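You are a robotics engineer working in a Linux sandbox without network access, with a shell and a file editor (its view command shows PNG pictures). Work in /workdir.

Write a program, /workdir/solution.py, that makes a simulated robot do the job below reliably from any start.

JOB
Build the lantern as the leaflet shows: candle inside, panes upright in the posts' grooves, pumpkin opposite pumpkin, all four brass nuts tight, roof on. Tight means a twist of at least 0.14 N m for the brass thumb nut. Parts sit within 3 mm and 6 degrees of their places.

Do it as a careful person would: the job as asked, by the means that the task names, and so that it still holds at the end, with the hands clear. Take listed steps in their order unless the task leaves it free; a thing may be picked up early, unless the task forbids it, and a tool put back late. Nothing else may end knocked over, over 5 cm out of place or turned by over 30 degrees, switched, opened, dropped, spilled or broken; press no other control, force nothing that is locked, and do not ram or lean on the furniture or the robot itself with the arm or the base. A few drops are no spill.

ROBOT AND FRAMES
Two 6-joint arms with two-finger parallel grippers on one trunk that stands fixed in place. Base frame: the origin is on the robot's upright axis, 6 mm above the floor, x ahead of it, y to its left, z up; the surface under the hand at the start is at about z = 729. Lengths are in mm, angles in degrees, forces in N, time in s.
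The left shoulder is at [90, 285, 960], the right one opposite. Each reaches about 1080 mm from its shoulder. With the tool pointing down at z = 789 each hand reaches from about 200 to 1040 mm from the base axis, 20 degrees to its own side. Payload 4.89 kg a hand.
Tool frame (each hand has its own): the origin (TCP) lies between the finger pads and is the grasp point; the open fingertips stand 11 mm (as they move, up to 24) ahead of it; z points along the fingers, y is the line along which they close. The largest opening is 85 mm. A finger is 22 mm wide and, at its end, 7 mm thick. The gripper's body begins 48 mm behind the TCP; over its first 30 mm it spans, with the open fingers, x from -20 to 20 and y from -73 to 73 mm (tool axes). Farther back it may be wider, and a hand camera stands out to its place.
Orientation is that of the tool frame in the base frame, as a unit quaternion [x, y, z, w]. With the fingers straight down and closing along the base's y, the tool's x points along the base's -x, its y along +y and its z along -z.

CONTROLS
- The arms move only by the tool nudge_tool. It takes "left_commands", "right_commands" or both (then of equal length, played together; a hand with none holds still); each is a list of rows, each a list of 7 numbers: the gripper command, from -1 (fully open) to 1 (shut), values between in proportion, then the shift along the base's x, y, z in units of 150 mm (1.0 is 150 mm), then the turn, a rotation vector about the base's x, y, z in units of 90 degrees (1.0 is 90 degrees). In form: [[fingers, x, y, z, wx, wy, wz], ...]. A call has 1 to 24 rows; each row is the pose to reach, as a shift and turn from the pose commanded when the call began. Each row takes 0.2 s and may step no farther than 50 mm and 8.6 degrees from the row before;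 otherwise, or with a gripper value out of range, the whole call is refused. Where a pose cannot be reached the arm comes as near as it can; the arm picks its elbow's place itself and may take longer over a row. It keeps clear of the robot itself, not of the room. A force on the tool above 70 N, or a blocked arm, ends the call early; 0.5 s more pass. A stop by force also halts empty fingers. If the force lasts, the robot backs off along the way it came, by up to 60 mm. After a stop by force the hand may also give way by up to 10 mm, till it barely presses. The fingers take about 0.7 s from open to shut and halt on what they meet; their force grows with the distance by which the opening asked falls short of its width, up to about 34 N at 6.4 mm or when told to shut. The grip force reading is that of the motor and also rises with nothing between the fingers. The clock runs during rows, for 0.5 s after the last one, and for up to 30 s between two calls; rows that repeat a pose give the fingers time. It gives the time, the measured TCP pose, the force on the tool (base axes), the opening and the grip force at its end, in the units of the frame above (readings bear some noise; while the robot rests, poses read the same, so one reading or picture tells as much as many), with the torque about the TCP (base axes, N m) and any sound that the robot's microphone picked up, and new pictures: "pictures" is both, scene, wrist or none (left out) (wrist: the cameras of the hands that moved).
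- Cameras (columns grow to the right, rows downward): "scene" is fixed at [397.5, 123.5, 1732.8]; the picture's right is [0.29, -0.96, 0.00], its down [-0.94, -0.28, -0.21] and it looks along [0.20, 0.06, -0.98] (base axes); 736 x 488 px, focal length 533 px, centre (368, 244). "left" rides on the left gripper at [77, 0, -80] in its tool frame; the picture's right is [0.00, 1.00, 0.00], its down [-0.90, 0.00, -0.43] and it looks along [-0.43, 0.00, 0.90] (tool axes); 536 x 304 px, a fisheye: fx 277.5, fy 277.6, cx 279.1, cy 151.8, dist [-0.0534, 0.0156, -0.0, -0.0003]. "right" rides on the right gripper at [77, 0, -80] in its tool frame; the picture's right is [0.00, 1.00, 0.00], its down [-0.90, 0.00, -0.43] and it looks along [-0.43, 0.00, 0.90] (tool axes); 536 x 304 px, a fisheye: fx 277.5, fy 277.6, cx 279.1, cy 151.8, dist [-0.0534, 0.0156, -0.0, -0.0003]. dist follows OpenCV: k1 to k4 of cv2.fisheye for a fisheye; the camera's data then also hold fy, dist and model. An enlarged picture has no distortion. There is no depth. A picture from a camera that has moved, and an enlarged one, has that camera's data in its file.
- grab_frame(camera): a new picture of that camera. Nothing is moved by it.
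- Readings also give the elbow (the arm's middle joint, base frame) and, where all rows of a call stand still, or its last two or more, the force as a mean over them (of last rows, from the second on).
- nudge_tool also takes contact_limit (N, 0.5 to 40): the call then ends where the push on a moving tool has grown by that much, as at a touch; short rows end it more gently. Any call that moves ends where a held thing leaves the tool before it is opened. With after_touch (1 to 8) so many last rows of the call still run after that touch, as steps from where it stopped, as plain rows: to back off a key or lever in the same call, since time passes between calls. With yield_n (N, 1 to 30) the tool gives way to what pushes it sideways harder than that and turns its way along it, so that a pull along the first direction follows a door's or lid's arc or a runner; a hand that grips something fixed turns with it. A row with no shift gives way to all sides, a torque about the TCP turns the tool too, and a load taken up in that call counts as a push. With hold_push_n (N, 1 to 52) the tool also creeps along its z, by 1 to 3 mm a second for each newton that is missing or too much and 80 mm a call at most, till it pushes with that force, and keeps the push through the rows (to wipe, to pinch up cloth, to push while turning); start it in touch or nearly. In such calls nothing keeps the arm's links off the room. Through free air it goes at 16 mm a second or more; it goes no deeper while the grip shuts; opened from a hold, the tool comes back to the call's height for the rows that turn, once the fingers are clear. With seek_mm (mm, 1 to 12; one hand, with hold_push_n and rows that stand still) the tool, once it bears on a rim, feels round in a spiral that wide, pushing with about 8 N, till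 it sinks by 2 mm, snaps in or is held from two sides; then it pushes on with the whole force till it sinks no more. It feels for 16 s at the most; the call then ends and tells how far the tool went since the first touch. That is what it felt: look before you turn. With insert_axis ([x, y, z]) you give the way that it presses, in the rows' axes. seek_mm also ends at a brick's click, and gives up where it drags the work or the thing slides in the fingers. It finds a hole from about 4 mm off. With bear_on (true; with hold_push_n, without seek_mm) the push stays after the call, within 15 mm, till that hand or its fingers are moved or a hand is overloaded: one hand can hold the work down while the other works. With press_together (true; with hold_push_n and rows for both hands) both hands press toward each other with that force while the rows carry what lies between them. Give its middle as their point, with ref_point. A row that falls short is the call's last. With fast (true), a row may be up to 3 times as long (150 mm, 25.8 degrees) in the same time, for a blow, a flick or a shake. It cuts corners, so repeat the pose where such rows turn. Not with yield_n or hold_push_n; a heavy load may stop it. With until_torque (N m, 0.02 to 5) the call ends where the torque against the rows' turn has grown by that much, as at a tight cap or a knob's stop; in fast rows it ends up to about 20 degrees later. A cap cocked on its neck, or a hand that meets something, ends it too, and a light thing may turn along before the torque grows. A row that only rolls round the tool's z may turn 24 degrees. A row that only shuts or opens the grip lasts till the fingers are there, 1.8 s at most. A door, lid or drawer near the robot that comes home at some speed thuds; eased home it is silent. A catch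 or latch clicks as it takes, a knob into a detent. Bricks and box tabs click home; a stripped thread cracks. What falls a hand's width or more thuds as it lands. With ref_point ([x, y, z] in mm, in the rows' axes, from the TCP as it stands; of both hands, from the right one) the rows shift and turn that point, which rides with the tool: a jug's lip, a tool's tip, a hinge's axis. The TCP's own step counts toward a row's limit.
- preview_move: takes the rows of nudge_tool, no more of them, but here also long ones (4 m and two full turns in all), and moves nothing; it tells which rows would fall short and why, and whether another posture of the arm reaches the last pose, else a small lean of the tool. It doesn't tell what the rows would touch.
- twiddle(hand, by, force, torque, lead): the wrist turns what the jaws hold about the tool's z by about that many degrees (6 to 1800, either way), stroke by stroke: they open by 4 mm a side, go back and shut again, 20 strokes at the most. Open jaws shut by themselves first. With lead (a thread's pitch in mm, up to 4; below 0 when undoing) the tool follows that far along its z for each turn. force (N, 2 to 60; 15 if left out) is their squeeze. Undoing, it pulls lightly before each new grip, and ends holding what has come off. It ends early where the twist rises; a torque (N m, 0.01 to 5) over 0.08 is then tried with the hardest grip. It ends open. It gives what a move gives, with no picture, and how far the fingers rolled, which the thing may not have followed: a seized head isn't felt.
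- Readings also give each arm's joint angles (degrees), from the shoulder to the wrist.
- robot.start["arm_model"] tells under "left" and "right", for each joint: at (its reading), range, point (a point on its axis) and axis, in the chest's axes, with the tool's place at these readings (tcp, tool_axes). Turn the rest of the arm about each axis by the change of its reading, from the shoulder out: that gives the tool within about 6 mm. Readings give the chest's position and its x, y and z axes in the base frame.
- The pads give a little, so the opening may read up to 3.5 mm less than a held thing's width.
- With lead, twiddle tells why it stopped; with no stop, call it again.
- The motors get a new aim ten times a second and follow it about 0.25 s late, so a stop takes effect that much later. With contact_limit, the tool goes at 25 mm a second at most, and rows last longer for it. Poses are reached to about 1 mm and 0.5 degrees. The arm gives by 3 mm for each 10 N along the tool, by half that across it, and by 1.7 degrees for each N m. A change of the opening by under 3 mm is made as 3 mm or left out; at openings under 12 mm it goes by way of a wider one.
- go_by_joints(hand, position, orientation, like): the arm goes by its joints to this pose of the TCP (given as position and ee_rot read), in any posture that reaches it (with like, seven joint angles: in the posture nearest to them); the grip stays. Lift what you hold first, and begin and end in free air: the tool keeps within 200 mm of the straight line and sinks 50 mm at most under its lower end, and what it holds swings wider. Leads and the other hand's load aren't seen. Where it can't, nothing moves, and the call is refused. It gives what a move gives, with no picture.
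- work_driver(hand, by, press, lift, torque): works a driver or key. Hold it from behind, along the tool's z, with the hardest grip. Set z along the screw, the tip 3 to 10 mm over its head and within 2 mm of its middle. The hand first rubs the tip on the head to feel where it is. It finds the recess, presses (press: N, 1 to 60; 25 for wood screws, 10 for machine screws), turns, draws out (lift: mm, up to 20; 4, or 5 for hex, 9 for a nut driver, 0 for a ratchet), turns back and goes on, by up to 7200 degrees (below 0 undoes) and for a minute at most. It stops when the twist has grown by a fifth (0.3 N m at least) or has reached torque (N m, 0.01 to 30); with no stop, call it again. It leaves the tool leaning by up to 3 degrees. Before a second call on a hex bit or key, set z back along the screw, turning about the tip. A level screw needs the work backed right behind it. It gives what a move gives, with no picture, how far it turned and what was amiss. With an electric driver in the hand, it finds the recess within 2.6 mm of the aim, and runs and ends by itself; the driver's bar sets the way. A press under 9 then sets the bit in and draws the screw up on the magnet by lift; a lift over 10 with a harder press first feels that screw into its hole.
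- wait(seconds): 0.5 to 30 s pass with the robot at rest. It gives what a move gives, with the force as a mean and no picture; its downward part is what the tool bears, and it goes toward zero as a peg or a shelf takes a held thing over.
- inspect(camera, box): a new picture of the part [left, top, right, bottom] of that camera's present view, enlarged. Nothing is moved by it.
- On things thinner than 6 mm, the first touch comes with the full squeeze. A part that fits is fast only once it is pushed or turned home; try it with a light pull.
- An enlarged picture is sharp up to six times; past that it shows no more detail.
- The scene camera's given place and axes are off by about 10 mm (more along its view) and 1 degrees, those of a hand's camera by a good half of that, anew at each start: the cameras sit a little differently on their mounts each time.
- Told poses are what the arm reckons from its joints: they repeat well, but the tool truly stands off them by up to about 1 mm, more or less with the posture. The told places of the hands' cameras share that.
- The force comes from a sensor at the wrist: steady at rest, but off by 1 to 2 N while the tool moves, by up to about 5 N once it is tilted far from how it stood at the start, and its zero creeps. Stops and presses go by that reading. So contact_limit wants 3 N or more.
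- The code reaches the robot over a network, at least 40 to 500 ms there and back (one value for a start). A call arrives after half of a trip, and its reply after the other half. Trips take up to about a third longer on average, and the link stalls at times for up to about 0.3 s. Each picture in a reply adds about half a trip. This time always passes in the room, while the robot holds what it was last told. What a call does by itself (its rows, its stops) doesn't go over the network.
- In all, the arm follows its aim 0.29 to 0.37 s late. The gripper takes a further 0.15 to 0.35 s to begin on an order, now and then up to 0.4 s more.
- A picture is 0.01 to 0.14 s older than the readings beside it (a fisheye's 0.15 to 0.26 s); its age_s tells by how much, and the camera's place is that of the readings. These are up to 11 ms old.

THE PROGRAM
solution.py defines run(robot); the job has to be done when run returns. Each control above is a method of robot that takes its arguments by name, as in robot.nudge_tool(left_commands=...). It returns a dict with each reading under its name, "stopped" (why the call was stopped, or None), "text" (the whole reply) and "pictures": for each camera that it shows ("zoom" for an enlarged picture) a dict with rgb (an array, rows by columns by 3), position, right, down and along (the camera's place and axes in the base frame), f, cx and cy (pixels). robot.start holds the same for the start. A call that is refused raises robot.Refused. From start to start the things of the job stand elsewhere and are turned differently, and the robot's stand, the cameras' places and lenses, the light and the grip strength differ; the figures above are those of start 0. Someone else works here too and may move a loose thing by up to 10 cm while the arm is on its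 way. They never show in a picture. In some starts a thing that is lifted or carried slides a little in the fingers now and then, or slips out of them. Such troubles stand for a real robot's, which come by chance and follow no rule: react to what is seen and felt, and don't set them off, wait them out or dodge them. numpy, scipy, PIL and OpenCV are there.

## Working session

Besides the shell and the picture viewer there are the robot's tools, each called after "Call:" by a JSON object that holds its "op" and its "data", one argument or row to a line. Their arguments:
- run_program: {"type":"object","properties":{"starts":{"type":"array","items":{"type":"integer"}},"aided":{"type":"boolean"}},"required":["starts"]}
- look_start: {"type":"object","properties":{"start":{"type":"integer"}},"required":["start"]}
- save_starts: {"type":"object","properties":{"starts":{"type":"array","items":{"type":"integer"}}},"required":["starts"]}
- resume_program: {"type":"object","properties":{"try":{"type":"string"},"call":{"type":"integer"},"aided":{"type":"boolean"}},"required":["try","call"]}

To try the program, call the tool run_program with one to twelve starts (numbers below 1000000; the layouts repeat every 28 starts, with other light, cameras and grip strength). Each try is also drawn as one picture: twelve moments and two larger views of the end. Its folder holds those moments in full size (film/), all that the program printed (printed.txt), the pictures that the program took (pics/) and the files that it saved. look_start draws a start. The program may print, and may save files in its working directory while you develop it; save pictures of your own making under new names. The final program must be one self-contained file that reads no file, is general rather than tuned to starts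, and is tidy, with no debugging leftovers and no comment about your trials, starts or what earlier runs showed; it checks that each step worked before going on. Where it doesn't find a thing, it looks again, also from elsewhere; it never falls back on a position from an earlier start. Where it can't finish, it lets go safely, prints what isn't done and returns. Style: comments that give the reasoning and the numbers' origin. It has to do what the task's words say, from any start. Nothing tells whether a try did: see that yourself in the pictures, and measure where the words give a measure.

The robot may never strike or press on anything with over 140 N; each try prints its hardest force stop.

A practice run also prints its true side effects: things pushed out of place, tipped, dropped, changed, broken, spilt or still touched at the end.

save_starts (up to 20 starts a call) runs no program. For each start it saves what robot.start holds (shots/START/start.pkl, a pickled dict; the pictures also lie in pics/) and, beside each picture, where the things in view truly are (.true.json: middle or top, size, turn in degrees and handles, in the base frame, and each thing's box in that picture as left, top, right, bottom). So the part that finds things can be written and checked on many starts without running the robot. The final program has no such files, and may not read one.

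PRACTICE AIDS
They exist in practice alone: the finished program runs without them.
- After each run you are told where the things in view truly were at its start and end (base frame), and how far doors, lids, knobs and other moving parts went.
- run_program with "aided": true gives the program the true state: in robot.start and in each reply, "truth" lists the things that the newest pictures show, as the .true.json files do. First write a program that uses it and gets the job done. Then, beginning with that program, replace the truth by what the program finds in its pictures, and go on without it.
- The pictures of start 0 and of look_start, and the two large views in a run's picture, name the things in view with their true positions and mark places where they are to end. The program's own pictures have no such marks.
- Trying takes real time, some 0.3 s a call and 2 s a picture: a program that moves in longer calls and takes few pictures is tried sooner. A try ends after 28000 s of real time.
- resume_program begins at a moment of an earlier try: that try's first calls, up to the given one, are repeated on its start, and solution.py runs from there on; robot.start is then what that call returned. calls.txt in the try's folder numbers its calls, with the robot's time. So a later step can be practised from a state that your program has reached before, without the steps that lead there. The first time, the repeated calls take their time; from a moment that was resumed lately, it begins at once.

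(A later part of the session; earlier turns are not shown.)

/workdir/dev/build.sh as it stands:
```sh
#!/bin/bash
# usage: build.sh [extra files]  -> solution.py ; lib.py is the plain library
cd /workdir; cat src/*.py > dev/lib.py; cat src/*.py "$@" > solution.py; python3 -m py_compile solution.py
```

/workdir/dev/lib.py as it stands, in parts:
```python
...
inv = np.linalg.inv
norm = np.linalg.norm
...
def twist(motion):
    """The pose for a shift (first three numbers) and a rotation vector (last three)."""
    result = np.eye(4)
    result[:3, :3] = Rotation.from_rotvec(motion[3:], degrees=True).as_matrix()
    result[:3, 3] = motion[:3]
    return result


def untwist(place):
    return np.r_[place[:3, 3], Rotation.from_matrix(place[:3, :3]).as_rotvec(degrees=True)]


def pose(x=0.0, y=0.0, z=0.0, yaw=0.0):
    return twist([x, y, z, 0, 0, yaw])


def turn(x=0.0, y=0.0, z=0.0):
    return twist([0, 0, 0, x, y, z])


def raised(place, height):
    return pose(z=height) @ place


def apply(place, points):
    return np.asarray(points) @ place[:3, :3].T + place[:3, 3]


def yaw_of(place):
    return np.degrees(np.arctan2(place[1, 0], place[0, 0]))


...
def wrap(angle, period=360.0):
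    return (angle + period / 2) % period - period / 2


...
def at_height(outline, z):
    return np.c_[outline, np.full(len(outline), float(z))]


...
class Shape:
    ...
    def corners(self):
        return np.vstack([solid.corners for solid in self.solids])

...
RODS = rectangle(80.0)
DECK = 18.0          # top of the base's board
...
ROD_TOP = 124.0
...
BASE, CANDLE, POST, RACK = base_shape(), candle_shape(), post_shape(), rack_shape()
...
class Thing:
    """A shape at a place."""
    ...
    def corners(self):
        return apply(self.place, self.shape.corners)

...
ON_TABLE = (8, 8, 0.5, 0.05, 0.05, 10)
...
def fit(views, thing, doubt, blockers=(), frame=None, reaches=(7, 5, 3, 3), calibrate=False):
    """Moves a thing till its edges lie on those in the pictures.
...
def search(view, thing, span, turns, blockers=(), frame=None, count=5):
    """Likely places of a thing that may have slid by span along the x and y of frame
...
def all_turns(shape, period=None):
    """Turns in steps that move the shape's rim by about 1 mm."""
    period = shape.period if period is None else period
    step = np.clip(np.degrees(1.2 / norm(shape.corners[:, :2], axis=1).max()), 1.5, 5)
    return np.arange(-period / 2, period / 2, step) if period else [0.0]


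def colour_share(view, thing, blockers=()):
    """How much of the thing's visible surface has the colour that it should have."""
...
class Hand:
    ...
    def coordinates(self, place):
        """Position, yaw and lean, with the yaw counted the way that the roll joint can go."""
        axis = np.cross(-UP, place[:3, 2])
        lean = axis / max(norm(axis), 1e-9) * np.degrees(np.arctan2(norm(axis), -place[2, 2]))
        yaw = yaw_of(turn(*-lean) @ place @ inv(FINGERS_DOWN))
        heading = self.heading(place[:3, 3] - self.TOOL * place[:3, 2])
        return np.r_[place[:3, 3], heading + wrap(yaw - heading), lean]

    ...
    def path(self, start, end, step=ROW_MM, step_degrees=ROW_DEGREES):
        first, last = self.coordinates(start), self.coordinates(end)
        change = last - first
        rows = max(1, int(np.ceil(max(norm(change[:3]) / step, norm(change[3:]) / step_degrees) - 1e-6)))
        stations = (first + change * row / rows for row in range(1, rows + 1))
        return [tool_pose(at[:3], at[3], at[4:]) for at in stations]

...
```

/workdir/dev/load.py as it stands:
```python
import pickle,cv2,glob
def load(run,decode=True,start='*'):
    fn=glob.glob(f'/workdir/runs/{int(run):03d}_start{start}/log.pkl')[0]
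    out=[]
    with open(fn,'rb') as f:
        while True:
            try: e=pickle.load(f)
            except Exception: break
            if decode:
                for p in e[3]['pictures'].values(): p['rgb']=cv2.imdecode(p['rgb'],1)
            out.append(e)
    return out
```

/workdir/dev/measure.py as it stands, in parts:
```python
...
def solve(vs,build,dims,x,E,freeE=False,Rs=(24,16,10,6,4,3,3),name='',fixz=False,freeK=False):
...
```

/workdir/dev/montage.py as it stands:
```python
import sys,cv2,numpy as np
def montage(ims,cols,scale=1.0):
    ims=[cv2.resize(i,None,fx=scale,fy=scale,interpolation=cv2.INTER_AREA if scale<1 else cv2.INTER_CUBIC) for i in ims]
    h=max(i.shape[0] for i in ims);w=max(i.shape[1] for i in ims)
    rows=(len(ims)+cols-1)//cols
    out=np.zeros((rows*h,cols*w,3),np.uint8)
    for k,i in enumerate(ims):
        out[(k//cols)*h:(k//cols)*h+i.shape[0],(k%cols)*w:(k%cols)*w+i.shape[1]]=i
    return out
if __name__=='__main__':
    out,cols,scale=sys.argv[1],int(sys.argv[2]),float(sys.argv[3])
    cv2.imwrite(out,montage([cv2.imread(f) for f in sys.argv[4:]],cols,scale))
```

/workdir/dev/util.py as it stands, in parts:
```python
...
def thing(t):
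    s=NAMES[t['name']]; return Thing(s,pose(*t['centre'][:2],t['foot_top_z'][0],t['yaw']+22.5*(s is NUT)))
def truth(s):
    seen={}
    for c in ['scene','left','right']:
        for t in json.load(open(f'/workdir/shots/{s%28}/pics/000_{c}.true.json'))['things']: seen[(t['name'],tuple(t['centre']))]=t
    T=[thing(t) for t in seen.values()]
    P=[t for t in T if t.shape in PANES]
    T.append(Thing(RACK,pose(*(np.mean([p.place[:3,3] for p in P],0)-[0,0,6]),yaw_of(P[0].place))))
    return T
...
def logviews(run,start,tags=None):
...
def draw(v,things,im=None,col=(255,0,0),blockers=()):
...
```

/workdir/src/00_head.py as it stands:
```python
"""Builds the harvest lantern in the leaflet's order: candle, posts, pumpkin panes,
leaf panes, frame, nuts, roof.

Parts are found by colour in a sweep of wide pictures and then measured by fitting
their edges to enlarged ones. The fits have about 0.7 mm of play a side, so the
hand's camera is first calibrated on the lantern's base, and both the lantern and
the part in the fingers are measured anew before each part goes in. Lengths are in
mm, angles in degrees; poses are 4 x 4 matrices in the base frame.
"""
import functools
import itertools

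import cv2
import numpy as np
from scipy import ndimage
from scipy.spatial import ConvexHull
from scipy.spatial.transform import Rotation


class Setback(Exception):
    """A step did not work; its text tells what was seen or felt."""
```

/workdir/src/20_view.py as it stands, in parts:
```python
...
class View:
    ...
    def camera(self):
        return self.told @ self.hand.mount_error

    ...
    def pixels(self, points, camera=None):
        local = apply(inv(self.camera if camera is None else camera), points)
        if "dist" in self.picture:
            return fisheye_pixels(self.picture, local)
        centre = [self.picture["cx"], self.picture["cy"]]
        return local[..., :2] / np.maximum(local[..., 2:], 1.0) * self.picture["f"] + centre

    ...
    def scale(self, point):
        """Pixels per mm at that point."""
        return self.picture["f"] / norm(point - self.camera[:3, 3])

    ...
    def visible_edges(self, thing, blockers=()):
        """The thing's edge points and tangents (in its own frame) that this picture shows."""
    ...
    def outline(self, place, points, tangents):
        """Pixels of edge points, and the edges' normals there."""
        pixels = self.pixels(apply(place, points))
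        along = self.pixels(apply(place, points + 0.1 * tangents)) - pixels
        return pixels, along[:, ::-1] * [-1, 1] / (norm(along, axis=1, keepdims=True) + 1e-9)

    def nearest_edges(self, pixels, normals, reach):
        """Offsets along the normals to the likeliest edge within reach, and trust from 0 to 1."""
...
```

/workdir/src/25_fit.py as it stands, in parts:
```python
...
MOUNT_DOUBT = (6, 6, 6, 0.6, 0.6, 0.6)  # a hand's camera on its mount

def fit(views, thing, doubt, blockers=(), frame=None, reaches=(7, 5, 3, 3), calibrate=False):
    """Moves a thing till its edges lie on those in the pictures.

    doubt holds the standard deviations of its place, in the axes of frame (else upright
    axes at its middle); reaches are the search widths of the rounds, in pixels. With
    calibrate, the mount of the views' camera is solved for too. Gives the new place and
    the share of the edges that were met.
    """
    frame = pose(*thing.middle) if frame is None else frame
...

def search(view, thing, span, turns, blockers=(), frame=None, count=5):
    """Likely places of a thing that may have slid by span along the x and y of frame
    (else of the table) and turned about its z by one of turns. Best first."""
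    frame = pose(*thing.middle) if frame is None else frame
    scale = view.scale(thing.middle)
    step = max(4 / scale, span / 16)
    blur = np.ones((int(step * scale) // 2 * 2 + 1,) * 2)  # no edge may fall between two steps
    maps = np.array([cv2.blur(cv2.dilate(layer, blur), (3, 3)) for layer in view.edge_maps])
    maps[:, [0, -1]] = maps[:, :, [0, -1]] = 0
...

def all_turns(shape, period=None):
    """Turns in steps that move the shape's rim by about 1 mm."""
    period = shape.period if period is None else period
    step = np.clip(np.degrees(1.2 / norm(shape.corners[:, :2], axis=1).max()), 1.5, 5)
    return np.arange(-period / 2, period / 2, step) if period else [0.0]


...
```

View /workdir/start0/pics/000_scene.png

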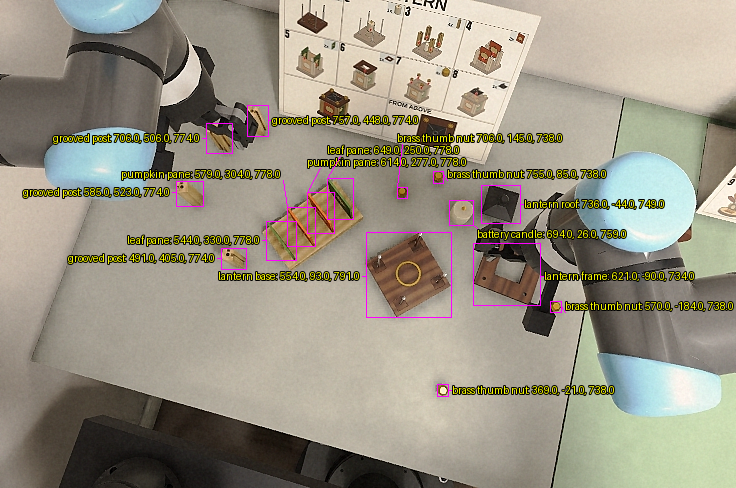

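```bash
cd /workdir && cat tmp/exp.py; cat tmp/a.py; python3 - <<'E'
import sys; sys.path.insert(0,'dev')
from util import *
L=load(5,False,22)
for n,name,kw,rep,tag in L:
    if name in('inspect','grab_frame'): print(n,name,kw,tag)
E
```

```text
def run(robot):
    robot=Rec(robot)
    L,R=Hand(robot,'left'),Hand(robot,'right')
    R.go(tool_pose(R.shoulder+[380,20,130],0))
    robot.tag='sweep'
    ys=np.linspace(L.home[1,3],R.home[1,3]-60,4)
    for x in (430,590,750):
        for y in ys:
            p=np.array([x,y,1020.])
            while not L.reaches(tool_pose(p,0),30): p[:2]+=(L.shoulder-p)[:2]*.02
            L.go(tool_pose(p,0),rest=2); L.wide_view()
        ys=ys[::-1]
import sys,time; sys.path.insert(0,'/workdir/dev')
from util import *
for s in(0,1,3,5,12):
    vs=logviews(8,s); T=truth(s); t0=time.time(); M=TableMap(vs,T[0].place[2,3] if T[0].shape is BASE else 735)
    print('start',s)
    for sh,rest,h in((BASE,pose(),15),(FRAME,pose(),7),(CANDLE,pose(),32),(ROOF,pose(),7.5),(NUT,pose(),10),(POST,pose(),76),(PUMPKIN,pose(z=6),82),(LEAF,pose(z=6),82)):
        c=M.candidates(sh,rest,h); tt=[t for t in T if t.shape is sh]; o=[]
        for sc,p in c[:len(tt)+3]:
            t=min(tt,key=lambda t:norm(t.place[:2,3]-p[:2,3])); d=norm(t.place[:2,3]-p[:2,3])
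            o.append(f'{sc:.2f}:'+(f'{d:.0f}mm/{wrap(yaw_of(p)-yaw_of(t.place),90):.0f}' if d<25 else 'X'))
        print('  ',sh.name,*o,end=';')
    print(time.time()-t0)
3 inspect {'camera': 'left', 'box': [194, 30, 364, 200]} base
5 inspect {'camera': 'left', 'box': [193, 31, 363, 201]} base
7 inspect {'camera': 'left', 'box': [194, 29, 364, 200]} base
9 inspect {'camera': 'left', 'box': [195, 21, 367, 193]} base
11 inspect {'camera': 'left', 'box': [196, 22, 367, 193]} base
13 inspect {'camera': 'left', 'box': [195, 22, 367, 193]} base
15 inspect {'camera': 'left', 'box': [194, 22, 365, 193]} base
17 inspect {'camera': 'left', 'box': [195, 21, 367, 192]} base
19 inspect {'camera': 'left', 'box': [194, 21, 366, 193]} base
21 inspect {'camera': 'left', 'box': [194, 20, 365, 192]} base
23 inspect {'camera': 'left', 'box': [198, 35, 359, 195]} base
25 inspect {'camera': 'left', 'box': [236, 71, 322, 158]} rod
27 inspect {'camera': 'left', 'box': [231, 70, 324, 162]} rod
28 inspect {'camera': 'left', 'box': [254, 54, 302, 102]} zoomtest
29 inspect {'camera': 'left', 'box': [230, 30, 326, 125]} zoomtest
30 inspect {'camera': 'left', 'box': [196, 0, 360, 159]} zoomtest
31 grab_frame {'camera': 'left'} zoomtest
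32 inspect {'camera': 'left', 'box': [0, 0, 536, 304]} zoomtest
33 inspect {'camera': 'left', 'box': [127, 0, 431, 304]} zoomtest
37 inspect {'camera': 'left', 'box': [221, 57, 336, 172]} post
41 inspect {'camera': 'left', 'box': [221, 58, 336, 173]} post
45 inspect {'camera': 'left', 'box': [221, 57, 336, 172]} post
49 inspect {'camera': 'left', 'box': [218, 58, 333, 173]} post
53 inspect {'camera': 'left', 'box': [228, 62, 332, 167]} post
57 inspect {'camera': 'left', 'box': [178, 14, 382, 217]} pane
61 inspect {'camera': 'left', 'box': [176, 13, 379, 216]} pane
65 inspect {'camera': 'left', 'box': [177, 13, 381, 217]} pane
69 inspect {'camera': 'left', 'box': [183, 19, 374, 210]} pane
73 inspect {'camera': 'left', 'box': [168, 3, 391, 226]} frame
77 inspect {'camera': 'left', 'box': [166, 5, 389, 227]} frame
81 inspect {'camera': 'left', 'box': [168, 4, 391, 227]} frame
85 inspect {'camera': 'left', 'box': [176, 12, 381, 217]} frame
89 inspect {'camera': 'left', 'box': [213, 50, 344, 181]} roof
93 inspect {'camera': 'left', 'box': [214, 50, 345, 180]} roof
97 inspect {'camera': 'left', 'box': [213, 50, 343, 180]} roof
101 inspect {'camera': 'left', 'box': [228, 64, 329, 166]} roof
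105 inspect {'camera': 'left', 'box': [219, 58, 334, 173]} candle
109 inspect {'camera': 'left', 'box': [222, 58, 337, 173]} candle
113 inspect {'camera': 'left', 'box': [233, 71, 322, 160]} candle
117 inspect {'camera': 'left', 'box': [232, 70, 324, 162]} nut
121 inspect {'camera': 'left', 'box': [232, 70, 324, 162]} nut
125 inspect {'camera': 'left', 'box': [238, 74, 320, 156]} nut
129 inspect {'camera': 'left', 'box': [241, 79, 314, 151]} nut
134 inspect {'camera': 'left', 'box': [139, 150, 419, 304]} fingers
135 inspect {'camera': 'left', 'box': [209, 164, 349, 304]} fingers
137 inspect {'camera': 'left', 'box': [139, 150, 419, 304]} fingers
138 inspect {'camera': 'left', 'box': [209, 164, 349, 304]} fingers
140 inspect {'camera': 'left', 'box': [139, 150, 419, 304]} fingers
141 inspect {'camera': 'left', 'box': [209, 164, 349, 304]} fingers
143 inspect {'camera': 'left', 'box': [139, 150, 419, 304]} fingers
144 inspect {'camera': 'left', 'box': [209, 164, 349, 304]} fingers
146 inspect {'camera': 'left', 'box': [139, 150, 419, 304]} fingers
147 inspect {'camera': 'left', 'box': [209, 164, 349, 304]} fingers
149 inspect {'camera': 'left', 'box': [139, 150, 419, 304]} fingers
150 inspect {'camera': 'left', 'box': [209, 164, 349, 304]} fingers
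152 inspect {'camera': 'left', 'box': [139, 150, 419, 304]} fingers
153 inspect {'camera': 'left', 'box': [209, 164, 349, 304]} fingers
172 inspect {'camera': 'right', 'box': [176, 31, 384, 239]} gripper
175 inspect {'camera': 'right', 'box': [173, 31, 381, 239]} gripper
178 inspect {'camera': 'right', 'box': [174, 28, 383, 237]} gripper
181 inspect {'camera': 'right', 'box': [175, 31, 383, 239]} gripper
184 inspect {'camera': 'right', 'box': [176, 31, 384, 239]} gripper
```

```bash
cd /workdir && cat > tmp/a.py <<'E'
import sys,time; sys.path.insert(0,'/workdir/dev')
from util import *
vs=logviews(5,22); T=truth(22)
base=[t for t in T if t.shape is BASE][0]
bv=[v for v in vs if v.tag=='base']
print('truth',untwist(base.place))
rng=np.random.default_rng(0)
b=Thing(BASE,pose(6,-7,5)@base.place@turn(z=4))
t0=time.time()
# per-view search
for v in bv:
    c=search(v,b,20,np.arange(-9,9.1,1.5))
    r=[fit([v],Thing(BASE,p),(8,8,10,1,1,10),reaches=(9,6,4,3)) for p in c[:3]]
    p,q=max(r,key=lambda e:e[1])
    print(v.n,untwist(p),[round(e[1],2) for e in r],round(time.time()-t0,1))
E
python3 tmp/a.py
```

```text
truth [567. 238. 730.   0.   0.  14.]
3 [574.6  236.31 728.16   0.16   0.04  14.85] [0.86, 0.86, 0.81] 0.3
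5 [569.17 230.72 728.56   0.    -0.27  14.8 ] [0.87, 0.87, 0.87] 0.5
7 [561.81 233.56 728.68  -0.46  -0.26  14.83] [0.86, 0.84, 0.86] 0.8
9 [561.03 238.28 728.9   -0.5   -0.12  14.87] [0.85, 0.86, 0.85] 1.0
11 [561.35 238.28 728.95  -0.5   -0.13  14.83] [0.86, 0.87, 0.86] 1.2
13 [561.19 238.62 728.78  -0.47  -0.15  14.83] [0.87, 0.86, 0.86] 1.4
15 [561.15 238.53 729.07  -0.47  -0.13  14.84] [0.86, 0.86, 0.86] 1.6
17 [561.49 238.58 728.88  -0.48  -0.14  14.85] [0.86, 0.86, 0.86] 1.8
19 [561.07 238.63 728.83  -0.47  -0.16  14.85] [0.85, 0.86, 0.85] 2.1
21 [561.29 238.74 728.9   -0.48  -0.18  14.83] [0.84, 0.84, 0.84] 2.3
23 [570.24 231.51 732.05   0.25  -0.08  14.95] [0.89, 0.88, 0.87] 2.5
```

```bash
cd /workdir && cat > tmp/a.py <<'E'
import sys,time; sys.path.insert(0,'/workdir/dev')
from util import *
vs=logviews(5,22); T=truth(22)
base=[t for t in T if t.shape is BASE][0]
bv=[v for v in vs if v.tag=='base']
H=bv[0].hand
b=Thing(BASE,base.place)
H.mount_error=twist([2.9,-6.0,-4.3,-0.08,-0.34,0.21])
b.place,q=fit(bv,b,(8,8,8,.02,.02,5),calibrate=True)
print(untwist(b.place),q,untwist(H.mount_error))
table=b.place[2,3]
for v in bv:
    p,q=fit([v],b,(3,3,.1,.02,.02,3)); print(untwist(inv(b.place)@p),round(q,2))
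rng=np.random.default_rng(0)
ims=[]
for v in vs:
    if v.tag not in('post','pane','frame','roof','candle','nut'): continue
    cs=[t for t in T if v.tag in t.shape.name]
    t=min(cs,key=lambda t:norm(v.pixels(t.middle)-268))
    others=[o for o in T if o is not t]
    t0=time.time()
    g=Thing(t.shape,pose(*rng.uniform(-8,8,2),table-730)@t.place@turn(z=rng.uniform(-180,180)))
    c=search(v,g,14,all_turns(t.shape),others)
    r=[fit([v],Thing(t.shape,p),ON_TABLE,others) for p in c]
    p,q=max(r,key=lambda e:e[1]); d=untwist(inv(t.place)@p); d[5]=wrap(d[5],t.shape.period or 1e-3)
    print(v.n,v.tag,p[:3,3],d[[0,1,5]],[round(e[1],2) for e in r],round(colour_share(v,Thing(t.shape,p),others),2),round(time.time()-t0,1))
    ims.append(draw(v,[Thing(t.shape,p)],blockers=others))
cv2.imwrite('tmp/m1.png',montage([ims[i] for i in(0,1,5,6,9,13,17,20)],4,.8))
E
python3 tmp/a.py
```

```text
[567.78 237.39 730.19  -0.02   0.    14.21] 0.835238375080948 [ 4.35 -6.18 -4.34 -0.13 -0.63  0.38]
[-0.03 -0.03 -0.03 -0.01  0.    0.07] 0.84
[-0.01  0.03  0.01 -0.    0.01  0.01] 0.86
[-0.27 -0.07  0.01 -0.    0.   -0.02] 0.85
[-0.17 -0.09  0.   -0.   -0.    0.04] 0.85
[ 0.1  -0.22  0.01 -0.   -0.   -0.01] 0.86
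[ 0.06  0.11 -0.01 -0.   -0.    0.01] 0.86
[-0.04  0.05  0.02 -0.    0.   -0.  ] 0.86
[ 0.29 -0.06  0.   -0.   -0.    0.03] 0.87
[-0.09  0.07 -0.01 -0.   -0.    0.03] 0.85
[ 0.11  0.06 -0.   -0.   -0.    0.01] 0.84
[ 0.06  0.06  0.03  0.   -0.   -0.01] 0.89
37 post [560.46 468.88 729.98] [ 0.17  0.44 -0.93] [0.89, 0.79, 0.68, 0.63, 0.87] 0.97 0.6
41 post [559.8  468.8  729.82] [ 0.17 -0.23 -0.84] [0.84, 0.78, 0.72, 0.69, 0.79] 0.89 0.6
45 post [560.43 468.25 730.11] [ 0.8   0.33 -1.5 ] [0.8, 0.75, 0.65, 0.82, 0.58] 0.94 0.6
49 post [559.71 468.22 730.16] [ 0.74 -0.39 -0.78] [0.88, 0.72, 0.77, 0.61, 0.78] 0.71 0.6
53 post [560.55 469.07 730.5 ] [-0.    0.55 -0.99] [0.92, 0.74, 0.71, 0.58, 0.91] 0.86 0.5
57 pane [571.82 386.06 735.76] [ 0.02  0.83 -0.32] [0.94, 0.94, 0.94, 0.94, 0.49] 0.99 0.5
61 pane [571.23 386.12 736.25] [-0.1   0.24 -0.61] [0.89, 0.88, 0.47, 0.5, 0.58] 0.83 0.5
65 pane [571.47 385.48 736.08] [ 0.56  0.41 -0.67] [0.81, 0.54, 0.4, 0.57, 0.5] 0.89 0.5
69 pane [572.04 385.68 735.83] [ 0.42  1.   -0.03] [0.94, 0.94, 0.48, 0.49, 0.35] 0.73 0.5
73 frame [450.68  27.74 730.23] [ 0.71  0.14 -0.65] [0.95, 0.95, 0.95, 0.95, 0.95] 0.92 0.5
77 frame [450.39  27.67 730.29] [ 0.5  -0.08 -0.67] [0.96, 0.96, 0.96, 0.96, 0.96] 0.91 0.5
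81 frame [450.6   27.41 730.34] [ 0.82 -0.18 -0.7 ] [0.95, 0.95, 0.95, 0.95, 0.95] 0.75 0.5
85 frame [450.45  27.58 730.01] [ 0.6  -0.12 -0.68] [0.98, 0.98, 0.98, 0.98, 0.98] 0.94 0.5
89 roof [658.73  95.32 730.32] [-0.48 -0.87 -0.45] [0.78, 0.78, 0.78, 0.78, 0.21] 1.0 0.6
93 roof [658.39  95.12 730.63] [-0.76 -0.59 -0.51] [0.75, 0.75, 0.75, 0.75, 0.22] 0.99 0.6
97 roof [658.62  95.13 730.49] [-0.69 -0.81 -0.48] [0.88, 0.88, 0.88, 0.87, 0.29] 1.0 0.6
101 roof [658.71  95.48 730.05] [-0.33 -0.81 -0.48] [0.77, 0.77, 0.77, 0.77, 0.28] 0.86 0.6
105 candle [750.   108.68 729.87] [-0.7   0.78 -0.  ] [0.8] 0.78 0.1
109 candle [749.28 109.01 729.6 ] [-0.25  0.14  0.  ] [0.85] 0.81 0.1
113 candle [749.71 109.06 730.03] [-0.65  0.31  0.  ] [0.89] 0.81 0.1
117 nut [614.   -22.97 730.82] [ 0.03 -0.    0.27] [0.94, 0.94, 0.91, 0.19] 0.8 0.2
121 nut [613.67 -23.74 730.71] [-0.72  0.36  0.22] [0.9, 0.9, 0.47, 0.2] 0.82 0.2
125 nut [614.32 -23.67 730.79] [-0.69 -0.29  0.24] [0.94, 0.41, 0.2] 0.73 0.2
129 nut [613.48 -23.93 730.6 ] [-0.91  0.56  0.16] [0.92, 0.91, 0.91, 0.38] 0.95 0.2
```

View /workdir/tmp/m1.png

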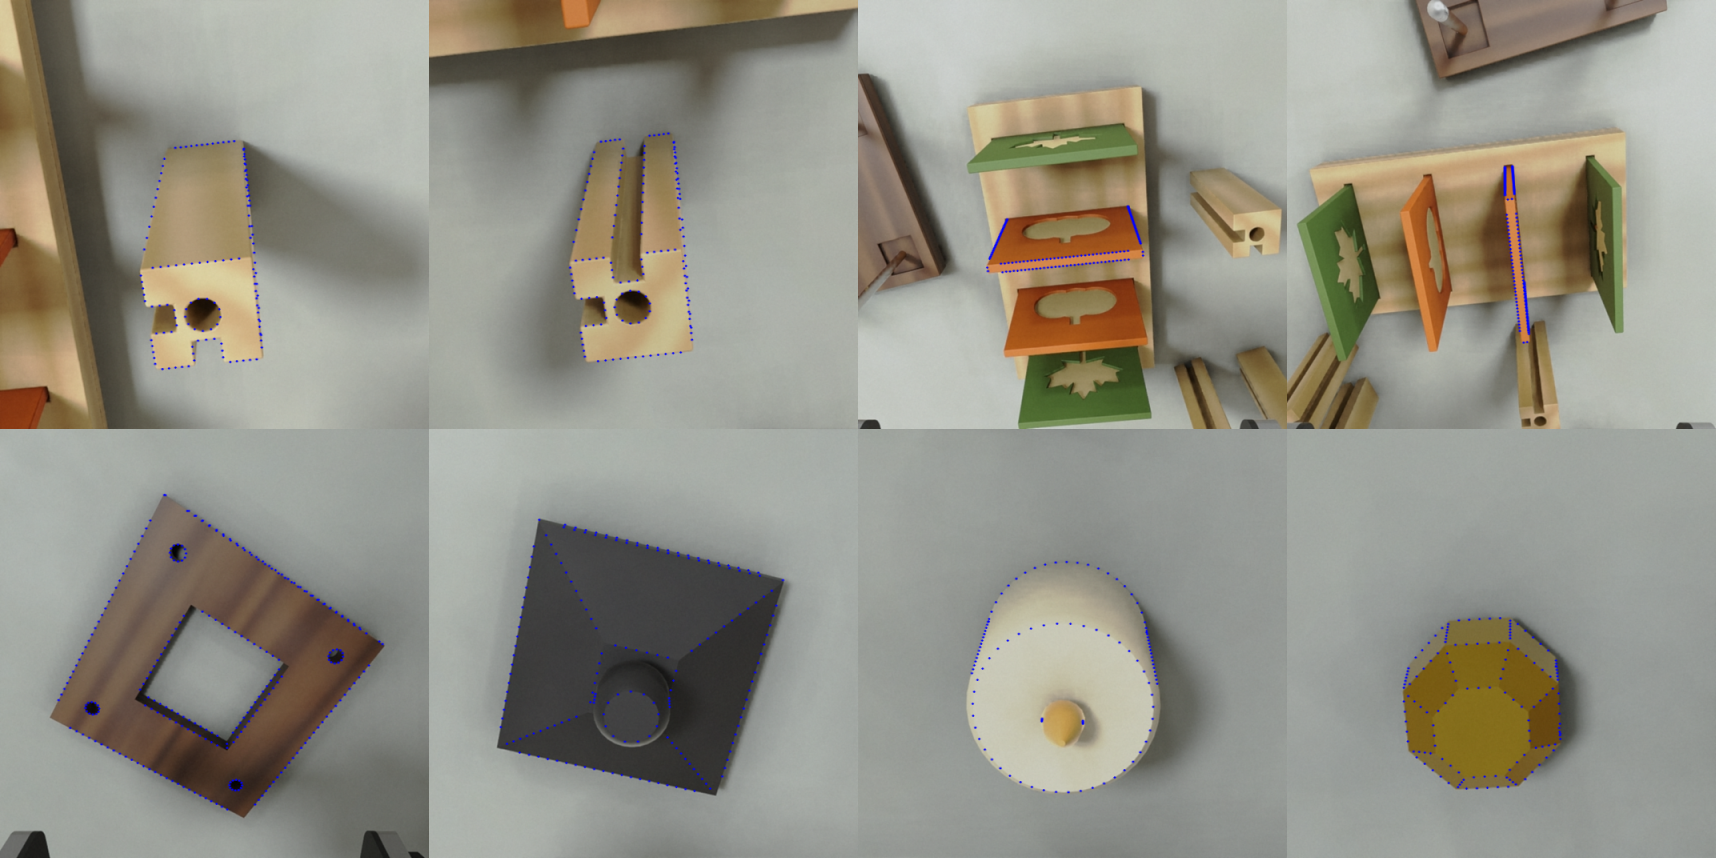

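```bash
cd /workdir && cat > tmp/a.py <<'E'
import sys,time; sys.path.insert(0,'/workdir/dev')
from util import *
vs=logviews(8,0)
for i in (4,5,6,7,8,9): print(i,vs[i].camera[:3,3])
cv2.imwrite('tmp/m1.png',montage([vs[i].picture['rgb'][...,::-1] for i in(5,6,8,9,10,11)],3,1))
E
python3 tmp/a.py
```

```text
4 [ 512.4  -96.9 1099.3]
5 [ 512.5   70.  1099.9]
6 [ 512.   237.  1099.6]
7 [ 512.1  404.2 1099.7]
8 [ 672.   404.  1099.7]
9 [ 672.2  236.8 1099.8]
```

View /workdir/tmp/m1.png

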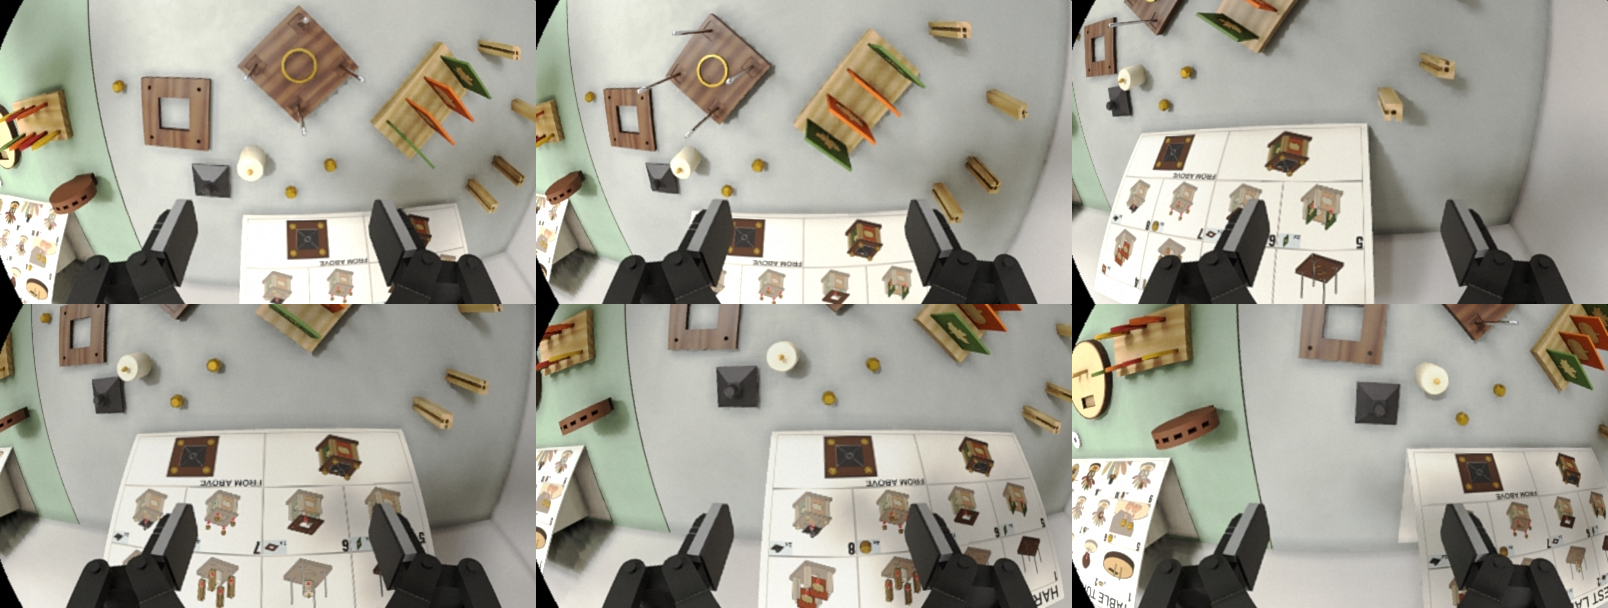

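```bash
cd /workdir && cat > tmp/a.py <<'E'
import sys,time; sys.path.insert(0,'/workdir/dev')
from util import *
from scipy.optimize import least_squares
vs=logviews(8,0)
def tri(obs):
    r=least_squares(lambda p:np.concatenate([vs[i].pixels(p)-u for i,u in obs]),[850,200,760]); return r.x,abs(r.fun).max()
print('BR',tri([(9,(137,130)),(10,(236,128)),(11,(335,145)),(8,(70,133)),(5,(243,215))]))
print('BL',tri([(9,(404,125)),(10,(477,130)),(8,(295,124)),(5,(458,204))]))
print('from above',tri([(9,(191,152)),(10,(314,153)),(11,(407,167)),(8,(101,152))]))
print('8',tri([(9,(181,242)),(10,(316,245)),(11,(424,247))]))
print('5',tri([(9,(413,238)),(8,(287,243))]))
st=pickle.load(open('shots/0/start.pkl','rb')); print(st.keys())
ims=[]
for s in (4,9,12,17,20,24):
    ims.append(pickle.load(open(f'shots/{s}/start.pkl','rb'))['pictures']['scene']['rgb'][...,::-1])
cv2.imwrite('tmp/m1.png',montage(ims,3,.75))
E
python3 tmp/a.py
```

```text
BR (array([813.46,   6.87, 721.83]), np.float64(0.8550374518154626))
BL (array([804.43, 426.71, 729.66]), np.float64(2.0401600054941014))
from above (array([832.25, 115.71, 764.09]), np.float64(1.4652932267195524))
8 (array([900.83, 116.03, 869.68]), np.float64(2.9451678414801563))
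5 (array([910.66, 413.31, 858.99]), np.float64(1.759379060330133))
dict_keys(['stopped', 'text', 'clock', 'left_position', 'left_ee_rot', 'left_ft_force', 'left_ft_torque', 'left_width', 'left_grasp_force', 'left_joint angles', 'left_elbow', 'right_position', 'right_ee_rot', 'right_ft_force', 'right_ft_torque', 'right_width', 'right_grasp_force', 'right_joint angles', 'right_elbow', 'chest position', 'chest axes', 'pictures', 'arm_model'])
```

View /workdir/tmp/m1.png

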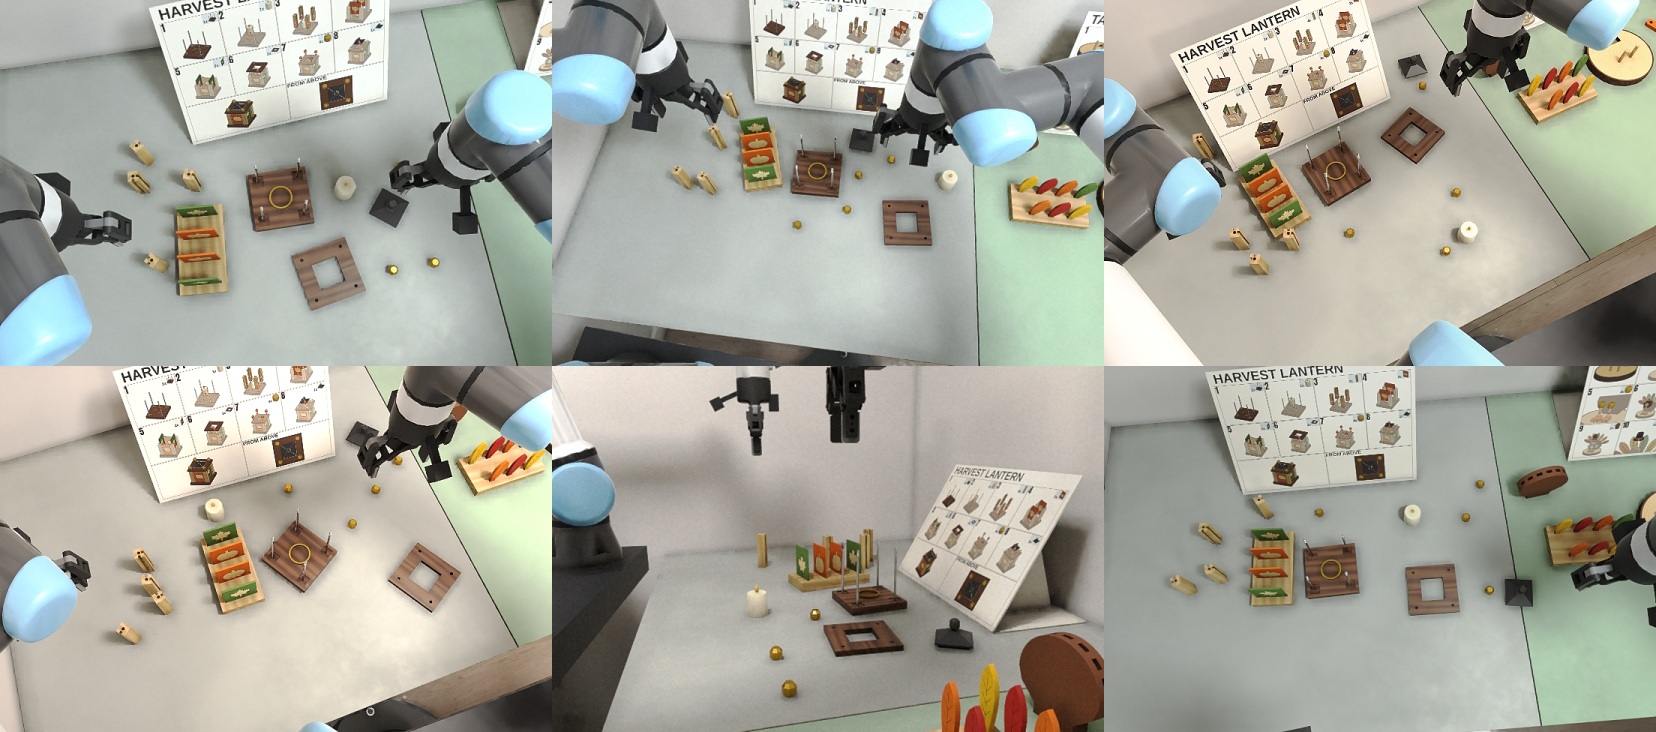

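```bash
cd /workdir && python3 - <<'E'
s=open('src/25_fit.py').read()
a=s.index('def fit('); b=s.index('def search(')
new='''def fit(views, thing, doubt, blockers=(), frame=None, reaches=(7, 5, 3, 3)):
    """Moves a thing till its edges lie on those in the pictures.

    doubt holds the standard deviations of its place, in the axes of frame (else upright
    axes at its middle); reaches are the search widths of the rounds, in pixels. Gives the
    share of the edges that were met, and the new place.
    """
    frame = pose(*thing.middle) if frame is None else frame
    edges = [(view, *view.visible_edges(thing, blockers)) for view in views]
    edges = [entry for entry in edges if len(entry[1]) >= 10]
    if not edges:
        return 0.0, thing.place
    in_frame, stiffness, state = inv(frame) @ thing.place, np.power(doubt, -2.0), np.zeros(6)

    def place(at):
        return frame @ twist(at) @ in_frame

    def project(at):
        return np.vstack([view.pixels(apply(place(at), points)) for view, points, _ in edges])

    for reach in reaches:
        matches = []
        for view, points, tangents in edges:
            pixels, normals = view.outline(place(state), points, tangents)
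            matches.append((pixels, normals, *view.nearest_edges(pixels, normals, reach)))
        pixels, normals, offsets, trust = (np.concatenate(column) for column in zip(*matches))
        slopes = np.transpose([((project(state + 0.01 * step) - pixels) * normals).sum(axis=1) / 0.01
                               for step in np.eye(6)])
        change = np.zeros(6)
        for tolerance in np.geomspace(reach / 2, reach / 6, 6):
            # Neighbouring points share their errors, hence the weight of only a half each.
            weights = 0.5 * trust / (1 + ((offsets - slopes @ change) / tolerance) ** 2)
            change = np.linalg.solve(slopes.T * weights @ slopes + np.diag(stiffness),
                                     slopes.T * weights @ offsets - state * stiffness)
        state += change
    met = (trust > 0.1) * np.exp(-((offsets - slopes @ change) / 1.5) ** 2)
    return float(met.mean()), place(state)


'''
s=s[:a]+new+s[b:]
a=s.index('def all_turns(')
s=s[:a]+'''def recognise(view, thing, span, turns, doubt, blockers=(), frame=None):
    """The best fit among the likely places of a thing."""
    fits = [fit([view], Thing(thing.shape, place), doubt, blockers, frame)
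            for place in (thing.place, *search(view, thing, span, turns, blockers, frame))]
    return max(fits, key=lambda entry: entry[0])


def solve_mount(views, places, shape):
    """The camera's error on its mount and the place of a level thing, such that the places
    that the views gave for that thing, each by itself, agree."""
    points = shape.corners[::max(1, len(shape.corners) // 16)]
    seen = [view.pixels(apply(place, points)) for view, place in zip(views, places)]
    start = pose(*places[0][:3, 3], yaw_of(places[0]))

    def misfit(state):
        placed = apply(start @ pose(*state[6:]), points)
        offsets = [(view.pixels(placed, view.told @ twist(state[:6])) - pixels) / view.scale(placed[0])
                   for view, pixels in zip(views, seen)]
        return np.r_[np.ravel(offsets) / 0.5, state[:6] / MOUNT_DOUBT]

    state = optimize.least_squares(misfit, np.zeros(10), loss="soft_l1").x
    return twist(state[:6]), start @ pose(*state[6:])


'''+s[a:]
open('src/25_fit.py','w').write(s)
s=open('src/00_head.py').read().replace('from scipy import ndimage','from scipy import ndimage, optimize'); open('src/00_head.py','w').write(s)
E
dev/build.sh; cat > tmp/a.py <<'E'
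import sys,time; sys.path.insert(0,'/workdir/dev')
from util import *
for run,s in((5,22),(6,22),(6,2)):
    vs=logviews(run,s,['base']); T=truth(s)
    base=[t for t in T if t.shape is BASE][0]
    R=[recognise(v,base,20,[0],(8,8,10,1,1,3)) for v in vs]
    for pts in (BASE.corners[::8],BASE.points[::10],np.vstack([at_height(RODS,DECK),at_height(RODS,ROD_TOP)])):
        class S: corners=pts[:31]
        e,p=solve_mount(vs,[r[1] for r in R],S)
        print(len(vs),untwist(e),untwist(p),untwist(base.place)[[0,1,2,5]])
    old=[inv(v.camera)@r[1] for v,r in zip(vs,R)]
    vs[0].hand.mount_error=e
    if run==6:
      for v,o in zip(vs,old): print('   ',untwist(inv(raised(p,70))@raised(np.eye(4),0)@v.camera@o@pose(z=70)), v.hand.coordinates(v.tool).round())
vs=logviews(5,22,['rod','zoomtest']); vs[0].hand.mount_error=twist([2.9,-6.0,-4.3,-0.08,-0.34,0.21])
cv2.imwrite('tmp/m1.png',montage([v.picture['rgb'][...,::-1] for v in vs[:3]],3,1))
E
python3 tmp/a.py
```

```text
11 [ 4.15 -5.89 -4.95 -0.15 -0.6   0.29] [567.68 237.53 730.94   0.     0.    14.31] [567. 238. 730.  14.]
11 [ 4.05 -6.23 -4.21 -0.13 -0.54  0.16] [567.8  237.35 730.11   0.     0.    14.46] [567. 238. 730.  14.]
11 [ 4.01 -5.87 -4.97 -0.14 -0.56  0.23] [567.68 237.55 730.98   0.     0.    14.39] [567. 238. 730.  14.]
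16 [ 2.93 -5.88 -4.42 -0.06 -0.34  0.25] [567.84 237.45 730.     0.     0.    14.45] [567. 238. 730.  14.]
16 [ 2.74 -5.99 -4.26 -0.07 -0.33  0.23] [567.88 237.33 729.94   0.     0.    14.47] [567. 238. 730.  14.]
16 [ 2.92 -5.88 -4.43 -0.06 -0.34  0.25] [567.83 237.45 730.01   0.     0.    14.45] [567. 238. 730.  14.]
    [ 0.07  0.04 -0.15 -0.07 -0.02  0.03] [552. 238. 985.   0.  -0.   0.   0.]
    [ 0.19  0.15  0.45 -0.11 -0.09 -0.01] [562. 252. 986. -70.  -0.  -0.   0.]
    [-0.14  0.04  0.43 -0.26 -0.1  -0.03] [ 576.  250.  986. -130.   -0.    0.    0.]
    [-0.01 -0.11  0.28 -0.05  0.15 -0.03] [561. 224. 985.  70.  -0.  -0.   0.]
    [ 0.2  -0.13  0.37 -0.14  0.13 -0.04] [577. 226. 986. 130.  -0.  -0.   0.]
    [-0.05  0.04 -0.05 -0.06 -0.1   0.05] [570. 238. 928.   0.   0.   0.  -0.]
    [-0.13  0.1  -0.04 -0.06 -0.13 -0.  ] [ 515.  238. 1099.    0.    0.   -0.    0.]
    [-0.37  0.13  0.49  0.01 -0.06  0.  ] [437. 238. 964.   0.  -0. -30.   0.]
    [ 0.12  0.05  0.19 -0.14 -0.02  0.01] [605. 238. 983.  -0.   0.  15.  -0.]
    [ 0.08  0.28 -0.42  0.06  0.04  0.07] [510. 139. 975.  60.  21. -13.   0.]
    [ 0.04  0.48  0.56  0.12 -0.13  0.04] [510. 337. 975. -60. -21. -13.   0.]
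    [-0.04  0.18 -0.04 -0.06 -0.03  0.03] [553. 237. 985.  -0.  -0.   0.   0.]
    [-0.02 -0.2   0.09  0.1   0.01  0.01] [552. 357. 985.  -0.   0.   0.  -0.]
    [-0.07 -0.24 -0.24  0.2  -0.12  0.07] [553. 117. 985.  -0.  -0.   0.   0.]
    [-0.05 -0.08 -0.2  -0.06 -0.19 -0.03] [ 482.  237. 1005.   -0.   -0.   -0.    0.]
    [0.08 0.04 0.36 0.   0.11 0.01] [593. 238. 986.  -0.  -0.  -0.   0.]
16 [ 0.43 -2.76  4.89 -0.38  0.27 -0.06] [563.95 174.81 727.22   0.     0.    41.23] [564. 176. 728.  41.]
16 [ 0.52 -2.66  4.9  -0.37  0.24 -0.07] [563.95 174.76 727.41   0.     0.    41.23] [564. 176. 728.  41.]
16 [ 0.42 -2.75  4.88 -0.38  0.27 -0.06] [563.95 174.81 727.23   0.     0.    41.23] [564. 176. 728.  41.]
    [ 0.19  0.03  0.04 -0.08 -0.01 -0.  ] [549. 176. 984.  -0.  -0.  -0.   0.]
    [ 0.04  0.17  0.14 -0.11  0.03  0.02] [559. 190. 984. -70.  -0.   0.   0.]
    [ 0.07  0.1   0.51 -0.15 -0.05 -0.02] [ 574.  188.  983. -130.    0.   -0.    0.]
    [ 0.02  0.03 -0.11  0.11 -0.07  0.05] [559. 162. 983.  70.  -0.   0.   0.]
    [-0.04  0.03  0.03 -0.05  0.06 -0.07] [573. 164. 983. 130.  -0.   0.   0.]
    [-0.01  0.1   0.48 -0.06  0.08  0.02] [568. 175. 927.   0.   0.  -0.   0.]
    [ 0.14  0.11  0.08 -0.02 -0.01 -0.04] [ 512.  176. 1097.   -0.    0.   -0.    0.]
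    [ 0.12 -0.06 -0.11 -0.02 -0.1   0.05] [434. 176. 962.  -0.  -0. -30.   0.]
    [-0.26 -0.14  0.43  0.08  0.08 -0.03] [602. 176. 981.   0.  -0.  15.   0.]
    [ 0.04 -0.11 -0.31  0.09  0.    0.07] [507.  77. 972.  60.  22. -13.   0.]
    [ 0.15  0.12  0.46 -0.04 -0.01  0.03] [506. 274. 973. -60. -22. -13.   0.]
    [ 0.04  0.27  0.47 -0.06 -0.02 -0.05] [550. 176. 983.  -0.  -0.   0.   0.]
    [-0.08 -0.03  0.01 -0.04  0.06  0.  ] [550. 296. 983.   0.  -0.  -0.   0.]
    [-0.25 -0.07 -0.09  0.16 -0.15  0.01] [549.  56. 983.  -0.   0.   0.  -0.]
    [-0.23  0.06  0.18 -0.06 -0.03  0.  ] [ 479.  176. 1002.   -0.   -0.    0.    0.]
    [ 0.14  0.05  0.38 -0.01  0.1   0.06] [590. 176. 982.  -0.   0.  -0.   0.]
```

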